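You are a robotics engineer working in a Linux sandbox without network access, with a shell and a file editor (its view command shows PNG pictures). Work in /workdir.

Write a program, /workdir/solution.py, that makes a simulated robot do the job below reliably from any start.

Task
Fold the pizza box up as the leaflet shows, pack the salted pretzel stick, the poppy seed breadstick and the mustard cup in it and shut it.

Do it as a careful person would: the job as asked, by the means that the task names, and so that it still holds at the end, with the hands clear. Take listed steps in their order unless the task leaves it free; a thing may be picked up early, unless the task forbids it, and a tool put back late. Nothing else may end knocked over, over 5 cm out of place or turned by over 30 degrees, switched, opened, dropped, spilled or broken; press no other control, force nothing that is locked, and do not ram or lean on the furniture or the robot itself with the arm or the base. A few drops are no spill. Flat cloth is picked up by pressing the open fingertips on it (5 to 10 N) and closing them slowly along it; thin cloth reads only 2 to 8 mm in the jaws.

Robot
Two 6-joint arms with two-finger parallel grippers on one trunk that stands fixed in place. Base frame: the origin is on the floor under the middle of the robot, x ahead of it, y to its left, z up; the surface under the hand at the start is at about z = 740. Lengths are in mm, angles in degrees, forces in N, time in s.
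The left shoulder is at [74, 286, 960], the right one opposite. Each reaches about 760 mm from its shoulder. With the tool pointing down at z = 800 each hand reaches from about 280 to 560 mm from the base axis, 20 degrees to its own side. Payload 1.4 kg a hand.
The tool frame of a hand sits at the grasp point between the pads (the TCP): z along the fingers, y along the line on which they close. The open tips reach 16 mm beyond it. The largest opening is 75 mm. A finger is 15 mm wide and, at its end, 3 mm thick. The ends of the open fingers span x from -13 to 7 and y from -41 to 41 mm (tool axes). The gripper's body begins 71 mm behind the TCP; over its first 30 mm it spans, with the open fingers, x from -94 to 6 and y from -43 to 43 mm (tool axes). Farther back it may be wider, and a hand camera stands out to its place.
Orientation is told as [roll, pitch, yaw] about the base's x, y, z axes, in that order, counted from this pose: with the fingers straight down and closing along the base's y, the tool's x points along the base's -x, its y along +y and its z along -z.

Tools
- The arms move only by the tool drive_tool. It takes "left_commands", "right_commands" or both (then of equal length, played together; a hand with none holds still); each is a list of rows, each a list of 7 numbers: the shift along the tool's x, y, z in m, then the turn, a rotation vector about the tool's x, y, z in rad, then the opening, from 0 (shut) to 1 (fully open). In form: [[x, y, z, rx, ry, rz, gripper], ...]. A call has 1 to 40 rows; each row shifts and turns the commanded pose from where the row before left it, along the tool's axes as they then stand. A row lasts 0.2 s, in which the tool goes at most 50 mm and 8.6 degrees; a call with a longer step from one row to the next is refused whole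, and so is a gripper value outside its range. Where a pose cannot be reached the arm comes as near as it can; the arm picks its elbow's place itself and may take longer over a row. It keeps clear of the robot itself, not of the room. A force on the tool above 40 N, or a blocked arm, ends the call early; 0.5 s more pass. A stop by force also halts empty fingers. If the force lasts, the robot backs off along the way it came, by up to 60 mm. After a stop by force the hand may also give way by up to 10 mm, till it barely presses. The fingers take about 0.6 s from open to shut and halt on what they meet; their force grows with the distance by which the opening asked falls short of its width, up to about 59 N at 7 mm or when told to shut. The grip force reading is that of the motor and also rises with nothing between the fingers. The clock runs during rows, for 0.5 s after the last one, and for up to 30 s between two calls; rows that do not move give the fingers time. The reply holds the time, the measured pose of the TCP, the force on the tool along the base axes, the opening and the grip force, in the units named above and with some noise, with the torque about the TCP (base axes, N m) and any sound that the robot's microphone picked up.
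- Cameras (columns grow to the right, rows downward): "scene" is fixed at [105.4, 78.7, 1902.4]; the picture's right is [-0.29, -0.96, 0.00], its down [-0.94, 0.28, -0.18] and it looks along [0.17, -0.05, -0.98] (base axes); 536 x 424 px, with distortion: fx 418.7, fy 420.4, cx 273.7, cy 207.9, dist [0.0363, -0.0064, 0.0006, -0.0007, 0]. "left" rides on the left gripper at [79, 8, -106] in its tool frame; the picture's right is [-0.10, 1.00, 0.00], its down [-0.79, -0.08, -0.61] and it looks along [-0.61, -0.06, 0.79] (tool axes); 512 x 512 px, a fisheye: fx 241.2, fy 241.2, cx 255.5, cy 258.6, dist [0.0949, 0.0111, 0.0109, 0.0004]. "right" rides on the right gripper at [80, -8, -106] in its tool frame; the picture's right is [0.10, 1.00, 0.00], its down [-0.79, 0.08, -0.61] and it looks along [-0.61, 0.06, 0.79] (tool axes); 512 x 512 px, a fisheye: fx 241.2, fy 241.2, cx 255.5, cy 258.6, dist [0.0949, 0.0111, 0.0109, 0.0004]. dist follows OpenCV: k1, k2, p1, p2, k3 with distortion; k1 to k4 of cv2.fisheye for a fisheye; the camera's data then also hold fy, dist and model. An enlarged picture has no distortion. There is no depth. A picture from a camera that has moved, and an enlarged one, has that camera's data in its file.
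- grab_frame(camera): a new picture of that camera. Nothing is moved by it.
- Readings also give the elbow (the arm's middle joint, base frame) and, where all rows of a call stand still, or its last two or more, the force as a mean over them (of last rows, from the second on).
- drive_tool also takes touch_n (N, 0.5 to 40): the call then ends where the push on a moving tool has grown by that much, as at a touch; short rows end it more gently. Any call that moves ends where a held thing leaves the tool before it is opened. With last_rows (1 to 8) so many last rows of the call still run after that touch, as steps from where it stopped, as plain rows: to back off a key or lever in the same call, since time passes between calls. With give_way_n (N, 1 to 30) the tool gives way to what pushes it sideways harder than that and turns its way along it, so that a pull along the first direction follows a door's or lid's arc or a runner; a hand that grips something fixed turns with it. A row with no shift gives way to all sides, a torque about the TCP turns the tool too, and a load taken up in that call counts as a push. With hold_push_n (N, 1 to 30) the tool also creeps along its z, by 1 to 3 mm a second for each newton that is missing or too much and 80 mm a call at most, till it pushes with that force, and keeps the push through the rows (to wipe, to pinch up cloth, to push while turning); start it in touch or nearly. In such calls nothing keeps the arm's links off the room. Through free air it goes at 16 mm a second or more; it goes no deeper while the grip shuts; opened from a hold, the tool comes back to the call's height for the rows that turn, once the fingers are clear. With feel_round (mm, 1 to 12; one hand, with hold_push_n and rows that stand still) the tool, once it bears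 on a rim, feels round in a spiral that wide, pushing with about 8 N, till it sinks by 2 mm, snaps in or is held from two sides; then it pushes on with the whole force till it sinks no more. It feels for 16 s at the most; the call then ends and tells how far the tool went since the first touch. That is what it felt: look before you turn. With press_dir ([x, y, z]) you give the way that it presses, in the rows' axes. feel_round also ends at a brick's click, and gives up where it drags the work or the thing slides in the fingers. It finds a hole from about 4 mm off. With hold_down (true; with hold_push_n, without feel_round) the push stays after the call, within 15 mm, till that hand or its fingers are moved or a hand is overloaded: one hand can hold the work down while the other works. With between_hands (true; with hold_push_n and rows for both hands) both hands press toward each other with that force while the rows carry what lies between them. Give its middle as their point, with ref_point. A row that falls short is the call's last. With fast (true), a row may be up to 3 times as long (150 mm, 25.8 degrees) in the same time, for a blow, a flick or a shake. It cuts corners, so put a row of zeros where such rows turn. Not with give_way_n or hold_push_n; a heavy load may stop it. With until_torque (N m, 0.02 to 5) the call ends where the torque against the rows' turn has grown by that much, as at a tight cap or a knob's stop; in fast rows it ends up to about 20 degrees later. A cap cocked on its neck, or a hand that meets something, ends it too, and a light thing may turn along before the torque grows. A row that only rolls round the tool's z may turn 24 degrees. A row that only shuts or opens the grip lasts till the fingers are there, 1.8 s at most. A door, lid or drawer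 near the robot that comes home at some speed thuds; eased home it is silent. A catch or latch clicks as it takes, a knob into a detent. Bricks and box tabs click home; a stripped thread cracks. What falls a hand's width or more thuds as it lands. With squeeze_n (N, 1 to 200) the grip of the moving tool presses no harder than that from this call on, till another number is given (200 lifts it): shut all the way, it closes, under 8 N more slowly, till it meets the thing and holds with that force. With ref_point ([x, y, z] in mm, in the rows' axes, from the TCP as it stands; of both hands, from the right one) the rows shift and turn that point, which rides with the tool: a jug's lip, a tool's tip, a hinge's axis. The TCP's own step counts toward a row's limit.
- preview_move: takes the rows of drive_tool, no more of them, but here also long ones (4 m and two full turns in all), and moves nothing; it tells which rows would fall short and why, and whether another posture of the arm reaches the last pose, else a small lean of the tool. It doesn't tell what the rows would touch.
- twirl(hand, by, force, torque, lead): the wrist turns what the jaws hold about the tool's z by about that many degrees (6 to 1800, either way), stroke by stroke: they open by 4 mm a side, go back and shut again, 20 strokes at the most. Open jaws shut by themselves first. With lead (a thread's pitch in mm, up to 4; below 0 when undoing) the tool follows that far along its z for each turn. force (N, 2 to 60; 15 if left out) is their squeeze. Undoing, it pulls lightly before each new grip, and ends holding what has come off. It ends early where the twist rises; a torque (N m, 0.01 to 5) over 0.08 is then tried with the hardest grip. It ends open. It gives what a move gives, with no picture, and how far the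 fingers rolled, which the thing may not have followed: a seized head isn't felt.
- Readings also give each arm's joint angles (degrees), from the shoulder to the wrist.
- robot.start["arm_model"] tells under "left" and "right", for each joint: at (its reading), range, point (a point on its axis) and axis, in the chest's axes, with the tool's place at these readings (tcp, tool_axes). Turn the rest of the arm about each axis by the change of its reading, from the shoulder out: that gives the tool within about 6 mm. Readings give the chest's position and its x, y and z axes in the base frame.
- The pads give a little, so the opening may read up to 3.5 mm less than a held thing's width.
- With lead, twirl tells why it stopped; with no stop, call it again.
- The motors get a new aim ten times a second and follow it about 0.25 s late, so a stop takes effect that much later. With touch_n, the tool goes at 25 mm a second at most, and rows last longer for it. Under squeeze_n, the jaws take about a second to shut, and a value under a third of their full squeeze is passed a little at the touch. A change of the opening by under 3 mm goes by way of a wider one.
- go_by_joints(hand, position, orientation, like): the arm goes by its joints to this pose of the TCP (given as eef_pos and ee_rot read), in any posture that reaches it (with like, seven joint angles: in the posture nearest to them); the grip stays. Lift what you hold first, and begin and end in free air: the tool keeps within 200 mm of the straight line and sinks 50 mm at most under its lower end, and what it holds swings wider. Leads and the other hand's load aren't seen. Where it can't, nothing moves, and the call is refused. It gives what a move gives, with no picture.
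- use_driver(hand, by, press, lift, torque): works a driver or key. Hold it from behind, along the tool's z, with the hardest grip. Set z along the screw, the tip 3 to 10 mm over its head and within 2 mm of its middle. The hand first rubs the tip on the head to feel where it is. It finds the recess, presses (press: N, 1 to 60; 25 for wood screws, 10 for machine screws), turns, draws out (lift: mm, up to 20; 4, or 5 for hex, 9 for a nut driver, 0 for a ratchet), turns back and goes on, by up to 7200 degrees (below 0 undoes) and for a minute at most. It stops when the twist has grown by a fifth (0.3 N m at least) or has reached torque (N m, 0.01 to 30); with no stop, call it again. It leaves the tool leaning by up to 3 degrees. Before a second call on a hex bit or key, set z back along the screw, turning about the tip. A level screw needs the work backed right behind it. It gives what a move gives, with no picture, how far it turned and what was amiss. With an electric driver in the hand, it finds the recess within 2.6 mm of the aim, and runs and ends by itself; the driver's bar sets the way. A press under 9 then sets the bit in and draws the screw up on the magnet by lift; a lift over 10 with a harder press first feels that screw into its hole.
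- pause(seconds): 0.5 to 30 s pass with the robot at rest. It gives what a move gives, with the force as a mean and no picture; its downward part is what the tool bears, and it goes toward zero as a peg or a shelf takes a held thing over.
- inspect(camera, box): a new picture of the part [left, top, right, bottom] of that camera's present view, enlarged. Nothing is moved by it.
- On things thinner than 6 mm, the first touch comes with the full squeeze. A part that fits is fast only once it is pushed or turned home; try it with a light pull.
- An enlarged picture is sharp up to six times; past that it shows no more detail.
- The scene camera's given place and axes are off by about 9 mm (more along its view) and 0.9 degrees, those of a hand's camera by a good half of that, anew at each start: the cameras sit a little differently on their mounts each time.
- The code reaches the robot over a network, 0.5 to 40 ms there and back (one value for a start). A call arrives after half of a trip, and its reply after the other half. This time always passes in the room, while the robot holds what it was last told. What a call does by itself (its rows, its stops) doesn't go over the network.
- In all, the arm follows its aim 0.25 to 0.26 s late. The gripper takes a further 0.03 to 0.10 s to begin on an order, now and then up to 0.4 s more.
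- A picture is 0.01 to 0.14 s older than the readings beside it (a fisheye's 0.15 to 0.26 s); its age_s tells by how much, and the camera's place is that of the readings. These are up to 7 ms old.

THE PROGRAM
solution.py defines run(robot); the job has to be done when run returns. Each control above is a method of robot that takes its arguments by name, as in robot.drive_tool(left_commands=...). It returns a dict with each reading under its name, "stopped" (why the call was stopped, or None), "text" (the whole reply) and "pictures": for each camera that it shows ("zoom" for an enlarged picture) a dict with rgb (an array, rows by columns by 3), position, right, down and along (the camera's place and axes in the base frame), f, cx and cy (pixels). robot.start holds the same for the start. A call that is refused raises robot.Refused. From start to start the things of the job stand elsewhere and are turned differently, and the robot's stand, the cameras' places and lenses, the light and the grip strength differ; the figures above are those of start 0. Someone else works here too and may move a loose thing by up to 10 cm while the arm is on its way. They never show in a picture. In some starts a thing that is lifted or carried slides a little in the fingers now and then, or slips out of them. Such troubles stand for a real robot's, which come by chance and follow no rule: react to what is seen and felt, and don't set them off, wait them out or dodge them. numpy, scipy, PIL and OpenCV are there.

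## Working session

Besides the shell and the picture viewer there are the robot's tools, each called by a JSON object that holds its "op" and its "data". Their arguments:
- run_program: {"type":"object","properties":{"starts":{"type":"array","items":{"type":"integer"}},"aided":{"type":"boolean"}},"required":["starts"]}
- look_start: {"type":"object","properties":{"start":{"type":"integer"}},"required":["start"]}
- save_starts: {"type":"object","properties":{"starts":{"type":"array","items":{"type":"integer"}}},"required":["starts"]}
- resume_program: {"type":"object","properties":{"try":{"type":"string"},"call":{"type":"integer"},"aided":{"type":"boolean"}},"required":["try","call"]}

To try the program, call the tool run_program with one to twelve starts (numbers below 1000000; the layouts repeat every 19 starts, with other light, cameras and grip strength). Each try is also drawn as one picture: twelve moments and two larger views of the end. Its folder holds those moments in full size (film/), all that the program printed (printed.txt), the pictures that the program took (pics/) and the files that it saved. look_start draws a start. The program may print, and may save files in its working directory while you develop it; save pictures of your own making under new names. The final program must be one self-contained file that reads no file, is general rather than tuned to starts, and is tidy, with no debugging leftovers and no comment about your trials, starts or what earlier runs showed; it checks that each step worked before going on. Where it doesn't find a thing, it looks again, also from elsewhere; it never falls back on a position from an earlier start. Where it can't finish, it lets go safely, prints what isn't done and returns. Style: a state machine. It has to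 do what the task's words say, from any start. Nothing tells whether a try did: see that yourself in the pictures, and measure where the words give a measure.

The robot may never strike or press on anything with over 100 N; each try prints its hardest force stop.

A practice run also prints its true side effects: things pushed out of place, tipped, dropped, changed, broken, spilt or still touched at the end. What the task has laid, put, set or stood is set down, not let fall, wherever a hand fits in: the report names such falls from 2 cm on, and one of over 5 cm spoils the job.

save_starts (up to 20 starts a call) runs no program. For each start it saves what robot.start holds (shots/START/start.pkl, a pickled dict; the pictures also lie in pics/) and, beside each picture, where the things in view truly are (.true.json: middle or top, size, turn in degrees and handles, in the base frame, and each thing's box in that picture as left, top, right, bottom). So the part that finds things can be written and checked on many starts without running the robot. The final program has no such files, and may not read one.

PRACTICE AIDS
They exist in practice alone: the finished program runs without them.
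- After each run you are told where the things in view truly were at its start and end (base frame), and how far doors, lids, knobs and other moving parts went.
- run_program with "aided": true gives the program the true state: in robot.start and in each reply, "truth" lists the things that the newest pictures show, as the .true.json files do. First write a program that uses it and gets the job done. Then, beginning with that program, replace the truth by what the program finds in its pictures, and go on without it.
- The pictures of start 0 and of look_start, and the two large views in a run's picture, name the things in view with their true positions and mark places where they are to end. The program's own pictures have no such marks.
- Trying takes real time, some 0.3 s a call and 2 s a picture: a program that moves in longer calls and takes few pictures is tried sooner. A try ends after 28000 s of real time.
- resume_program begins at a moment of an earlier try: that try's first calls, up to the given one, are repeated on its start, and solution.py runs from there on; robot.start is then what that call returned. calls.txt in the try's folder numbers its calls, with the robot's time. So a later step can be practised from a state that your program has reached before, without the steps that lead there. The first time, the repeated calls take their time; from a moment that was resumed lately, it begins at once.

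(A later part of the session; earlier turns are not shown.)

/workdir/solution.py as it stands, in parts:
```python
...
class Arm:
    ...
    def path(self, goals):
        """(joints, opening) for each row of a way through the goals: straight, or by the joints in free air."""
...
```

View /workdir/m.png

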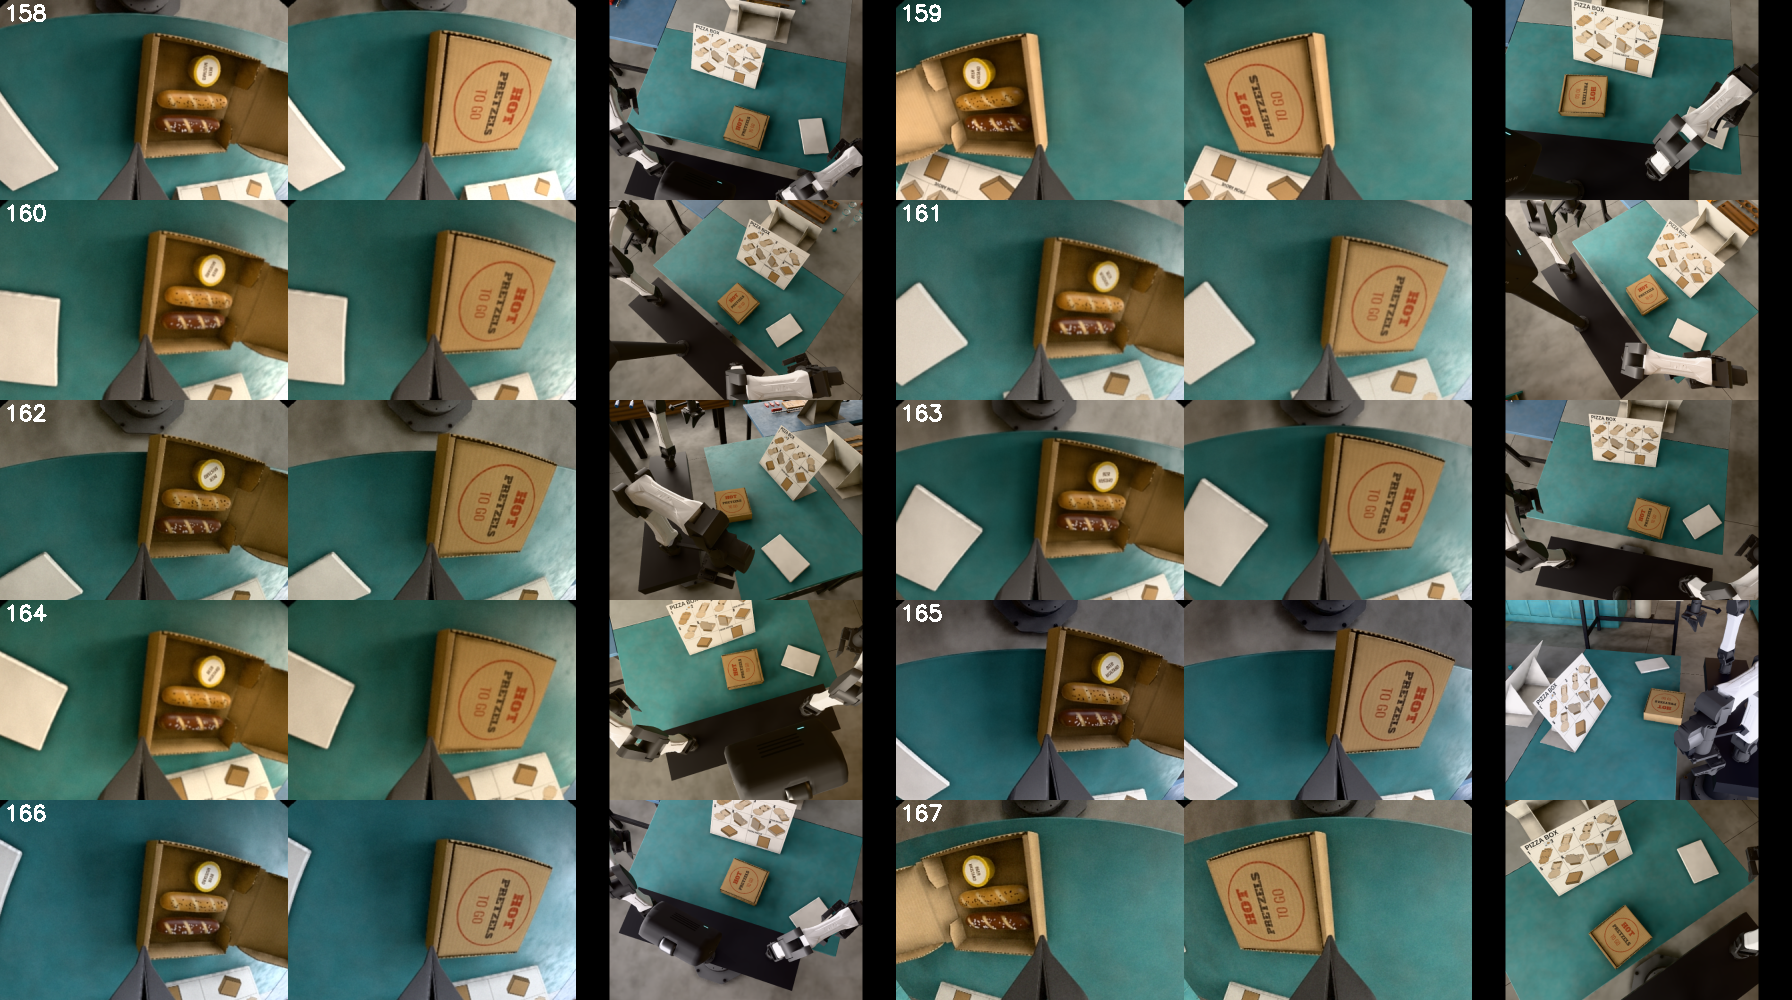

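```bash
cd /workdir && sed -n '/^class Job/,$p' solution.py | head -520
```

```text
class Job(Hands):
    """The state machine: each state looks at the work, does what is still missing and names the next state."""

    def __init__(self, robot):
        super().__init__(robot)
        self.tries = Counter()
        self.packed = []
        self.cramped = False   # the hands lacked room where the box now stands

    def attempt(self, what, limit=3):
        """Counts a try at a step and gives up after too many."""
        self.tries[what] += 1
        if self.tries[what] > limit:
            raise GiveUp(f'could not {what}')

    def bring_to(self, wish, slack=(12, 20, 6)):
        """Moves the box to a spot unless it is there; tells whether it had to."""
        spot = self.table.spot(self.box, *wish)
        cramped, self.cramped = self.cramped, False
        if self.box.near(spot, 3 if cramped else slack):
            return False
        self.attempt('move the box', 10)
        standing = [side for side in SIDES if self.box.angles[side] > UPRIGHT]
        if self.clicks >= 2:
            self.take_box()
            self.swing_box(spot, 0)
            self.leave_box()
        elif standing:
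            self.carry(standing[-1 if self.box.pose[0] < 335 else 0], spot)
        else:
            self.drag(spot)
        return True

    def present_lid(self):
        """Holds the box tipped so that the rear hand can work on its lid, and looks how the lid stands."""
        self.take_box()
        lid, spot = self.box.lid_angle(), self.table.spot(self.box.folded({'back wall': 60}), *WING_SPOT)
        self.swing_box(spot.folded(self.box.angles).tipped(np.clip(62 - lid, 0, 40)), np.clip(60 - lid, 0, 35))
        self.expect('back wall', self.box.angles['back wall'], -16 if lid < 15 else 2, 56)
        self.look_along_lid()

    def set_box_down(self):
        self.swing_box(self.table.spot(self.box, *PACK_SPOT), self.box.tip and 22)

    def survey(self):
        """finding the flat box"""
        self.attempt('measure the flat box', 4)
        left, right = self.arms.values()
        self.park(left, right)
        sighting = max((find_blank(self.picture(camera)) for camera in ('scene', *HANDS)), key=lambda s: s.agreement)
        self.box, shots, fingertips = sighting.box, {}, {}
        for arm in left, right:
            shots[arm] = self.sight_from(arm, SURVEY)
            fingertips[arm] = self.sight_fingertips(arm)
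            self.park(arm)
        shots[left] += self.sight_from(left, SURVEY[:1])
        if min(map(len, shots.values())) < 6:
            return self.survey
        self.box, cals, misses = calibrate(self.box, shots, fingertips)
        if max(np.percentile(misses, 80), misses[len(shots[left]) - 1]) > 7:
            return self.survey
        for arm, cal in cals:
            arm.recalibrate(cal)
        self.table = Table(self.box, [sighting for _, sighting in shots[left] + shots[right]])
        self.front, self.rear = (right, left)[::self.box.lid_side]
        return self.fold_sides

    def fold_sides(self):
        """folding the side walls"""
        self.look_over_box()
        flat = [side for side in SIDES if self.box.angles[side] < UPRIGHT]
        if not flat:
            return self.fold_ears
        side = flat[-1] if self.box.world(vec(-148, -50, 0))[0] < 228 else flat[0]
        far = side == 'far side'
        wish, slack = FAR_SIDE_SPOT if far else WORK_SPOT, (12, 20, 6)
        if len(flat) == 2:
            wish, slack = np.clip(self.box.unmirrored(*self.box.pose), *FIRST_SPOTS), (35, 75, 9)
        if self.bring_to(wish, slack):
            return self.fold_sides
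        self.attempt(f'fold the {side}', 7)
        u = np.clip(45 + .75 * (self.table.edge - self.box.pose[0]), -30, 20) if far else 50
        self.hold(self.rear, vec(u, 55, 3), vec(.1, -.62, -1), 22, X * (3 if far else -3))
        self.look(self.front)
        if self.box.angles[side] < 7:
            self.pinch_up(side)
        else:
            self.sweep_over(side, .4 if far else .2)
        self.release(self.rear)
        return self.fold_sides

    def fold_ears(self):
        """folding the four ears in"""
        self.look_over_box()
        if self.bring_to(WORK_SPOT):
            return self.fold_ears
        for end, sense, enough in ('back', 1, 88), ('front', -1, UPRIGHT):
            ears = [ear for ear in (f'far {end} ear', f'near {end} ear') if self.box.angles[ear] < enough]
            if ears:
                self.attempt(f'fold the {end} ears')
                worker, holder = (self.rear, self.front)[::sense]
                self.hold(holder, vec(0, -50 * sense, 3), vec(.1, .4 * sense, -1), 12)
                for ear in ears:
                    self.crease_ear(worker, ear)
                self.release(holder)
                return self.fold_ears
        return self.fold_front_wall

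    def fold_front_wall(self):
        """folding the front wall over the ears"""
        if self.clicks >= 2:
            self.box, self.unsure = self.box.folded(LOCKED), {}
            return self.fold_back_wall
        self.look_over_box()
        upright, curled = self.box.angles['front wall'], self.box.curl() > 45
        if self.bring_to(WORK_SPOT):
            return self.fold_front_wall
        if upright < 11 and not curled:
            self.attempt('start the front wall')
            self.crease_front_wall()
            return self.fold_front_wall
        self.hold(self.rear, vec(-10, 75, 3), vec(.1, -.7, -1), 14 if curled else 18)
        self.look(self.front)
        if not curled:
            self.attempt('curl the front wall', 5)
            self.curl_front_wall()
        elif upright < 80:
            self.attempt('roll the inner wall over', 4)
            self.roll_inner_wall()
            self.seat_tabs()
        else:
            self.attempt('seat the tabs', 5)
            self.move({self.front: [on_front_wall(self.box, 50, 80, step=FREE),
                                    on_front_wall(self.box, 50, -10, step=12)]})
            self.seat_tabs()
        self.release(self.rear)
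        return self.fold_front_wall

    def fold_back_wall(self):
        """folding the back wall"""
        self.present_lid()
        if self.box.angles['back wall'] > 25:
            return self.fold_wings
        self.attempt('fold the back wall')
        self.crease_back_wall()
        return self.fold_back_wall

    def fold_wings(self):
        """folding the lid's wings"""
        self.present_lid()
        wings = [wing for wing in WINGS if self.box.angles[wing] < 80]
        if not wings:
            self.park(self.rear)
            return self.fold_flap
        self.attempt(f'fold the {wings[0]}')
        self.crease_wing(wings[0])
        return self.fold_wings

    def fold_flap(self):
        """folding the lid's flap"""
        self.take_box()
        self.set_box_down()
        self.expect('back wall', self.box.angles['back wall'], 20, 56)
        self.look_over_box()
        if self.box.angles['flap'] >= FLAP_FOLDED:
            self.leave_box()
            return self.pack
        self.attempt('fold the flap')
        self.crease_flap()
        return self.fold_flap

    def pack(self):
        """packing the box"""
        self.expect('back wall', self.box.angles['back wall'], 10, 46)
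        if len(self.packed) == len(THINGS):
            return self.shut
        thing = THINGS[len(self.packed)]
        self.attempt(f'pack the {thing.name}', 7)
        self.look_over_box()
        if not self.holding and self.bring_to(self.pack_spot, (25, 40, 10)):
            return self.pack
        self.park(*self.free_arms())
        if not self.holding:
            self.pick_up(*self.seek(thing), thing)
        if self.holding and self.put_down(*self.holding):
            self.packed.append(thing)
            self.pack_spot = PACK_SPOT
        return self.pack

    def shut(self):
        """shutting the lid"""
        self.look_over_box()
        flattest = min('flap', *WINGS, key=self.box.angles.get)
        if self.box.angles[flattest] < 38:
            if self.box.lid_angle() > 150:
                raise GiveUp(f'the {flattest} lies on top of a wall')
            return self.fold_wings
        if self.box.lid_angle() > 174:
            return self.let_go
        if self.bring_to(PACK_SPOT, (25, 40, 10)):
            return self.shut
        self.attempt('shut the lid', 4)
        self.tuck_flap(self.lower_lid())
        return self.shut

    def recover(self, upset):
        """Frees the hands that hold nothing, and finds a lost box from above."""
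        self.resync()
        self.cramped = isinstance(upset, Cramped)
        for arm in self.arms.values():
            if arm.width < 3:
                self.holding.pop(arm, None)
            opening = OPEN if self.pressing and arm.width > 1 else min(OPEN, arm.width + 20)
            arm.goal = arm.goal._replace(opening=0 if arm in self.holding else opening)
        if self.box and 'box' not in self.holding.values():
            self.box = self.box.tipped(0)
        holder = self.pressing[:1]
        for arm in holder:
            self.move({arm: [arm.goal._replace(opening=0, force=-10 * Z, at=TIP * Z)]})
        for arm in [arm for arm in self.free_arms() if arm not in holder] + holder:
            self.move({arm: [arm.goal] * 2})
            way = 30 * Z - 50 * arm.goal.R[:, 2] + 40 * arm.side * Y * self.cramped
            self.release(arm, way * (arm.goal.p[2] < 960))
        self.resync()
        if isinstance(upset, Lost):
            self.park(*self.free_arms())
            self.box = search(self.box, [self.picture('scene')], 270, 60, self.unsure)

    def let_go(self):
        """setting down what is held and taking the hands clear"""
        for arm in self.pressing[::-1]:
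            self.release(arm)
        if self.holding.get(self.front) == 'box':
            self.park(self.rear)
            self.set_box_down()
            self.leave_box()
        for arm in list(self.holding):
            self.put_back(arm)
        self.park(*self.arms.values())

    def report(self, state, reason):
        stages = [self.survey, self.fold_sides, self.fold_ears, self.fold_front_wall, self.fold_back_wall,
                  self.fold_wings, self.fold_flap, self.pack, self.shut]
        undone = stages[stages.index(state):] if state in stages else [state]
        print(f'Stopped: {reason}. Not done: {"; ".join(stage.__doc__ for stage in undone)}.')

    def work(self):
        state, upset = self.survey, None
        while state:
            try:
                if upset:
                    self.attempt(f'finish {state.__doc__}', 6)
                    self.recover(upset)
                state, upset = state(), None
            except (Upset, self.robot.Refused, ValueError, cv2.error) as error:
                upset = error
            except GiveUp as reason:
                self.report(state, reason)
                state = None if state == self.let_go else self.let_go


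def run(robot):
    Job(robot).work()
```

```bash
cd /workdir && for d in runs/131_* runs/132_*; do echo "$(basename $d) $(ls $d/pics/*.png | wc -l) $(ls $d/pics/*.png | sed 's/.*_\(.\).*\.png/\1/' | tr -d '\n')"; done; ls runs/132_start166/pics | head -8; cat dev/pp.py
```

```text
131_start148 100 lrsslrllllllllllzrrrrrrrrrrzllrlrllrllrllrlrllrllrlrlrlrlrlrlrllrllrrrrrrrrlrrrrrrlrrrrrrlrllllllrlr
131_start149 102 lrsslrllllllllllzrrrrrrrrrrzlrlrlrrlrrlrrlrlrrlrrlrlrlrlrlrlrlrlrrlrrllllllllrlrrrrrrlrrrrrrllllllrlrl
131_start150 97 lrsslrllllllllllzrrrrrrrrrrzllrllrllrlrllrllrlrlrlrlrlrlrllrlrllrrrrrrrrlrrrrrrlrrrrrrlrllllllrlr
131_start151 95 lrsslrllllllllllzrrrrrrrrrrzlrlrrlrrlrlrrlrrlrlrlrlrlrlrlrrlrrllllllllrlrrrrrrlrrrrrrllllllrlrl
131_start152 100 lrsslrllllllllllzrrrrrrrrrrzlrlrlrrlrrlrlrrlrrlrlrlrlrlrlrlrrlrrlrrllllllllrlrrrrrrlrrrrrrllllllrlrl
131_start153 102 lrsslrllllllllllzrrrrrrrrrrzlrlrrlrrlrlrrlrrlrrlrlrlrlrlrlrlrrlrlrrllllllllrlrrrrrrlrrrrrrrrllllllrlrl
131_start154 99 lrsslrllllllllllzrrrrrrrrrrzlrlrlrrlrrlrlrrlrrlrlrlrlrlrlrlrrlrlrrllllllllrlrrrrrrlrrrrrrllllllrlrl
131_start155 93 lrsslrllllllllllzrrrrrrrrrrzlrlrrlrrlrlrrlrrlrlrlrlrlrlrrlrrllllllllrlrrrrrrlrrrrrrllllllrlrl
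131_start156 98 lrsslrllllllllllzrrrrrrrrrrzlrlrrlrrlrlrrlrrlrrlrlrlrlrlrlrlrrlrrllllllllrlrrrrrrlrrrrrrllllllrlrl
131_start157 99 lrsslrllllllllllzrrrrrrrrrrzlrlrlrrlrrlrlrrlrrlrlrlrlrlrlrlrrlrrllllllllrlrrrrrrrrlrrrrrrllllllrlrl
132_start158 100 lrsslrllllllllllzrrrrrrrrrrzlrlrlrrlrrlrrlrlrrlrrlrlrlrlrlrlrlrrlrrllllllllrlrrrrrrlrrrrrrllllllrlrl
132_start159 98 lrsslrllllllllllzrrrrrrrrrrzllrllrllrlrllrllrllrlrlrlrlrlrllrlrllrrrrrrrrlrrrrrrlrrrrrrlrllllllrlr
132_start160 95 lrsslrllllllllllzrrrrrrrrrrzlrlrrlrrlrlrrlrrlrlrlrlrlrlrlrrlrrllllllllrlrrrrrrlrrrrrrllllllrlrl
132_start161 100 lrsslrllllllllllzrrrrrrrrrrzlrlrlrrlrrlrrlrlrrlrrlrlrlrlrlrlrlrrlrrllllllllrlrrrrrrlrrrrrrllllllrlrl
132_start162 95 lrsslrllllllllllzrrrrrrrrrrzlrlrrlrrlrlrrlrrlrlrlrlrlrlrlrrlrrllllllllrlrrrrrrlrrrrrrllllllrlrl
132_start163 102 lrsslrllllllllllzrrrrrrrrrrzlrlrlrrlrrlrlrrlrrlrlrlrlrlrlrlrlrrlrlrrllllllllrlrrrrrrlrrrrrrlllllllrlrl
132_start164 95 lrsslrllllllllllzrrrrrrrrrrzlrlrrlrrlrlrrlrrlrlrlrlrlrlrlrrlrrllllllllrlrrrrrrlrrrrrrllllllrlrl
132_start165 102 lrsslrllllllllllzrrrrrrrrrrzlrlrlrrlrrlrlrrlrrlrrlrlrlrlrlrlrlrrlrrllllllllrlrrrrrrlrrrrrrllllllllrlrl
132_start166 101 lrsslrllllllllllzrrrrrrrrrrzlrlrrlrrlrrlrrlrlrrlrrlrlrlrlrlrlrlrrlrrllllllllrlrrrrrrlrrrrrrllllllrlrl
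132_start167 97 lrsslrllllllllllzrrrrrrrrrrzllrlrllrllrlrllrllrlrlrlrlrlrlrllrllrrrrrrrrlrrrrrrlrrrrrrlrllllllrlr
000_left.json
000_left.png
000_right.json
000_right.png
000_scene.json
000_scene.png
003_scene.json
003_scene.png
# pp.py run cols name... -> m.png
import sys,cv2,numpy as np
r,cols=sys.argv[1],int(sys.argv[2]); T=[]
for n in sys.argv[3:]:
    t=cv2.imread(f'/workdir/runs/{r}/pics/{n}.png')[20:320,40:472].copy(); cv2.putText(t,n,(4,20),0,.6,(255,255,255),2); T.append(t)
T+=[0*T[0]]*(-len(T)%cols); cv2.imwrite('/workdir/m.png',np.vstack([np.hstack(T[i:i+cols]) for i in range(0,len(T),cols)]))
```

```bash
cd /workdir && cat > /tmp/mm.py <<'E'
import cv2,numpy as np,glob,os,re
rows=[]
for r,pat,which in (('131_start153','r{8}',-1),('131_start157','r{8}',-1),('132_start163','(?<=r)l{7}(?=r)',-1),('132_start165','(?<=r)l{8}(?=r)',-1)):
    fs=sorted(glob.glob(f'runs/{r}/pics/*.png')); s=''.join(os.path.basename(f).split('_')[1][0] for f in fs)
    m=list(re.finditer(pat,s))[which]
    T=[]
    for f in fs[m.end()-8:m.end()]:
        t=cv2.resize(cv2.imread(f),(240,240)); cv2.putText(t,r[-3:]+' '+os.path.basename(f)[:5],(4,20),0,.6,(255,255,255),2); T.append(t)
    rows.append(np.hstack(T))
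cv2.imwrite('m.png',np.vstack(rows))
E
python3 /tmp/mm.py; sed -n '/def seek/,/def lower_lid/p' solution.py
```

```text
    def seek(self, thing):
        """Looks for a thing from above: on its own side of the table, in the tray, and on the other side."""
        own, other = (self.arms[hand] for hand in HANDS[::thing.side])
        places = [(arm, vec(x, arm.side * y, 1000)) for arm in (own, other) for x, y in LOOKOUTS]
        places.insert(3, (own, self.box.world(vec(0, -20, 190))))
        for arm, place in places:
            self.go({arm: Goal(place, axes(-Z, -X), OPEN)})
            find = self.spot_thing(arm, thing)
            find = find and self.close_in(arm, find, thing)
            if find:
                return arm, find
        self.need_room(self.box.goal(vec(0, 290, 0), -Z, -X, OPEN))
        raise Upset(f'the {thing.name} is not in sight')

    def pick_up(self, arm, find, thing):
        """Grips a thing gently and lifts it if the opening suits its width."""
        pick, place = plan_grasp(arm, thing, find, self.box)
        opening = thing.width + (10 if in_tray(self.box, find.foot) else 22)
        self.move({arm: [raised(pick, 45, opening=opening), pick._replace(opening=opening)]})
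        self.move({arm: [pick] * 3}, squeeze_n=thing.squeeze)
        if thing.width - 14 < arm.width < thing.width + 5:
            self.holding[arm] = Load(thing, pick, place, self.box)
            self.move({arm: [raised(pick, 30, step=8), raised(pick, 70, step=20)]})
        else:
            self.open_and_rise(arm, pick, opening)

    def open_and_rise(self, arm, goal, opening):
        self.holding.pop(arm, None)
        self.move({arm: [goal._replace(opening=opening)] * 3})
        self.move({arm: [raised(goal, 80, opening=opening, step=15), raised(goal, 90, opening=OPEN)]}, squeeze_n=200)

    def ferry(self, arm, goal):
        """Takes the held thing to a goal, above the walls and, where it is in the way, the lid."""
        start, way = arm.goal, []
        height = max(start.p[2], goal.p[2])
        if max(self.box.local(start.p)[1], self.box.local(goal.p)[1]) > 150:
            height = self.box.world(self.box.place(RIM, RIM_PANEL))[:, 2].max() + 50
        first, last = (arm.within_reach(raised(end, height - end.p[2], step=25)) for end in (start, goal))
        for q in np.linspace(arm.aim(first)[0], arm.aim(last)[0], 6)[1:]:
            p, R = true_pose(arm.hand, arm.cal, q)
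            dip = self.holding[arm].thing.length / 2 * norm(cross(R @ goal.R[2], Z))
            way.append(arm.within_reach(Goal(vec(*p[:2], height + dip), R, 0, step=FREE)))
        self.move({arm: [first, *way, goal._replace(step=25)]})

    def put_back(self, arm):
        """Sets the held thing down where it was taken."""
        thing, pick, *_ = self.holding[arm]
        self.ferry(arm, raised(pick, 70))
        self.move({arm: [pick._replace(step=6)]})
        self.open_and_rise(arm, pick, thing.width + 10)

    def put_down(self, arm):
        """Sets the held thing down at its place in the tray; tells whether it lies there."""
        thing, _, place, planned = self.holding[arm]

        def over_place(lift, **how):
            p, R = self.box.world(planned.local(place.p)), self.box.axes @ planned.axes.T @ place.R
            return Goal(p + lift * Z, R, 0, **how)

        self.ferry(arm, raised(place, 80))
        self.wait(.5)
        self.look(arm)
        if min(arm.aim(over_place(lift))[1] for lift in (0, 80)) < -1:
            self.put_back(arm)
            return False
        self.move({arm: [over_place(80), over_place(20, step=15), over_place(0, step=5)]})
        held = arm.width > thing.width / 2
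        self.open_and_rise(arm, over_place(0), thing.width + 10)
        find = self.spot_thing(arm, thing)
        return held and (not find or well_placed(thing, find, self.box))

    # Shutting

    def lower_lid(self):
```

View /workdir/m.png

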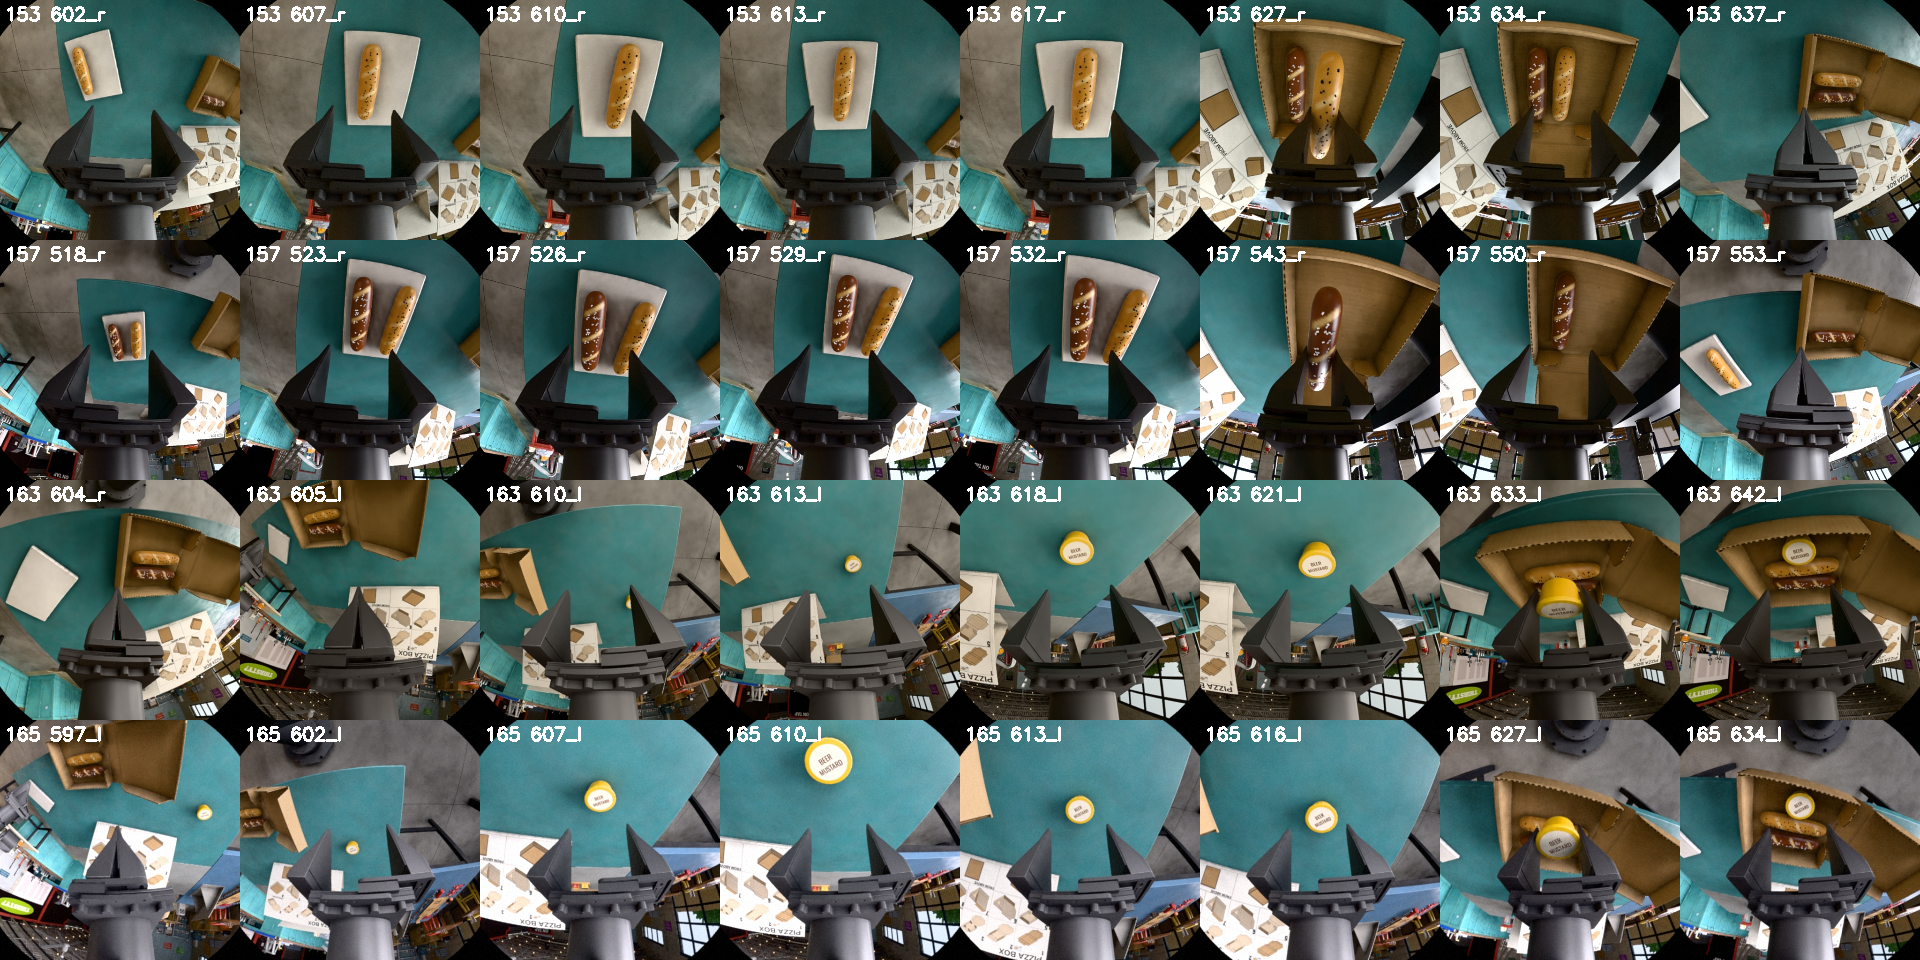

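```bash
cd /workdir && cmp solution.py runs/132_start167/solution.py && echo "same as tried"; grep -nE "open\(|imread|imwrite|pickle|truth|np\.load|np\.save|print\(|sleep" solution.py; echo ---; grep -niE "start [0-9]|trial|earlier run|debug|TODO" solution.py; echo ---; head -30 solution.py; python3 -m pyflakes solution.py 2>&1 | head
```

```text
same as tried
1893:        print(f'Stopped: {reason}. Not done: {"; ".join(stage.__doc__ for stage in undone)}.')
---
---
"""Folds a pizza box from its flat blank, packs two bread sticks and a mustard cup and shuts it.

The flat blank serves as the target on which both arms and their cameras are calibrated. From then on a hinged
model of the blank is fitted to the pictures after every fold, which tells where the box stands and how far each
crease has stayed folded. Card springs back, so each crease is bent past its angle and held there for a while.
"""
import re
from collections import Counter, namedtuple
from contextlib import suppress
from copy import copy
from itertools import product
from operator import itemgetter

import cv2
import numpy as np
from scipy.spatial.transform import Rotation

X, Y, Z = np.eye(3)
ZERO = np.zeros(3)
HANDS = ('left', 'right')
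TABLE = 740.0


class Upset(Exception):
    """A move did not run as planned."""


class Lost(Upset):
    """The box is not where the hands look for it."""
python3.13: No module named pyflakes
```

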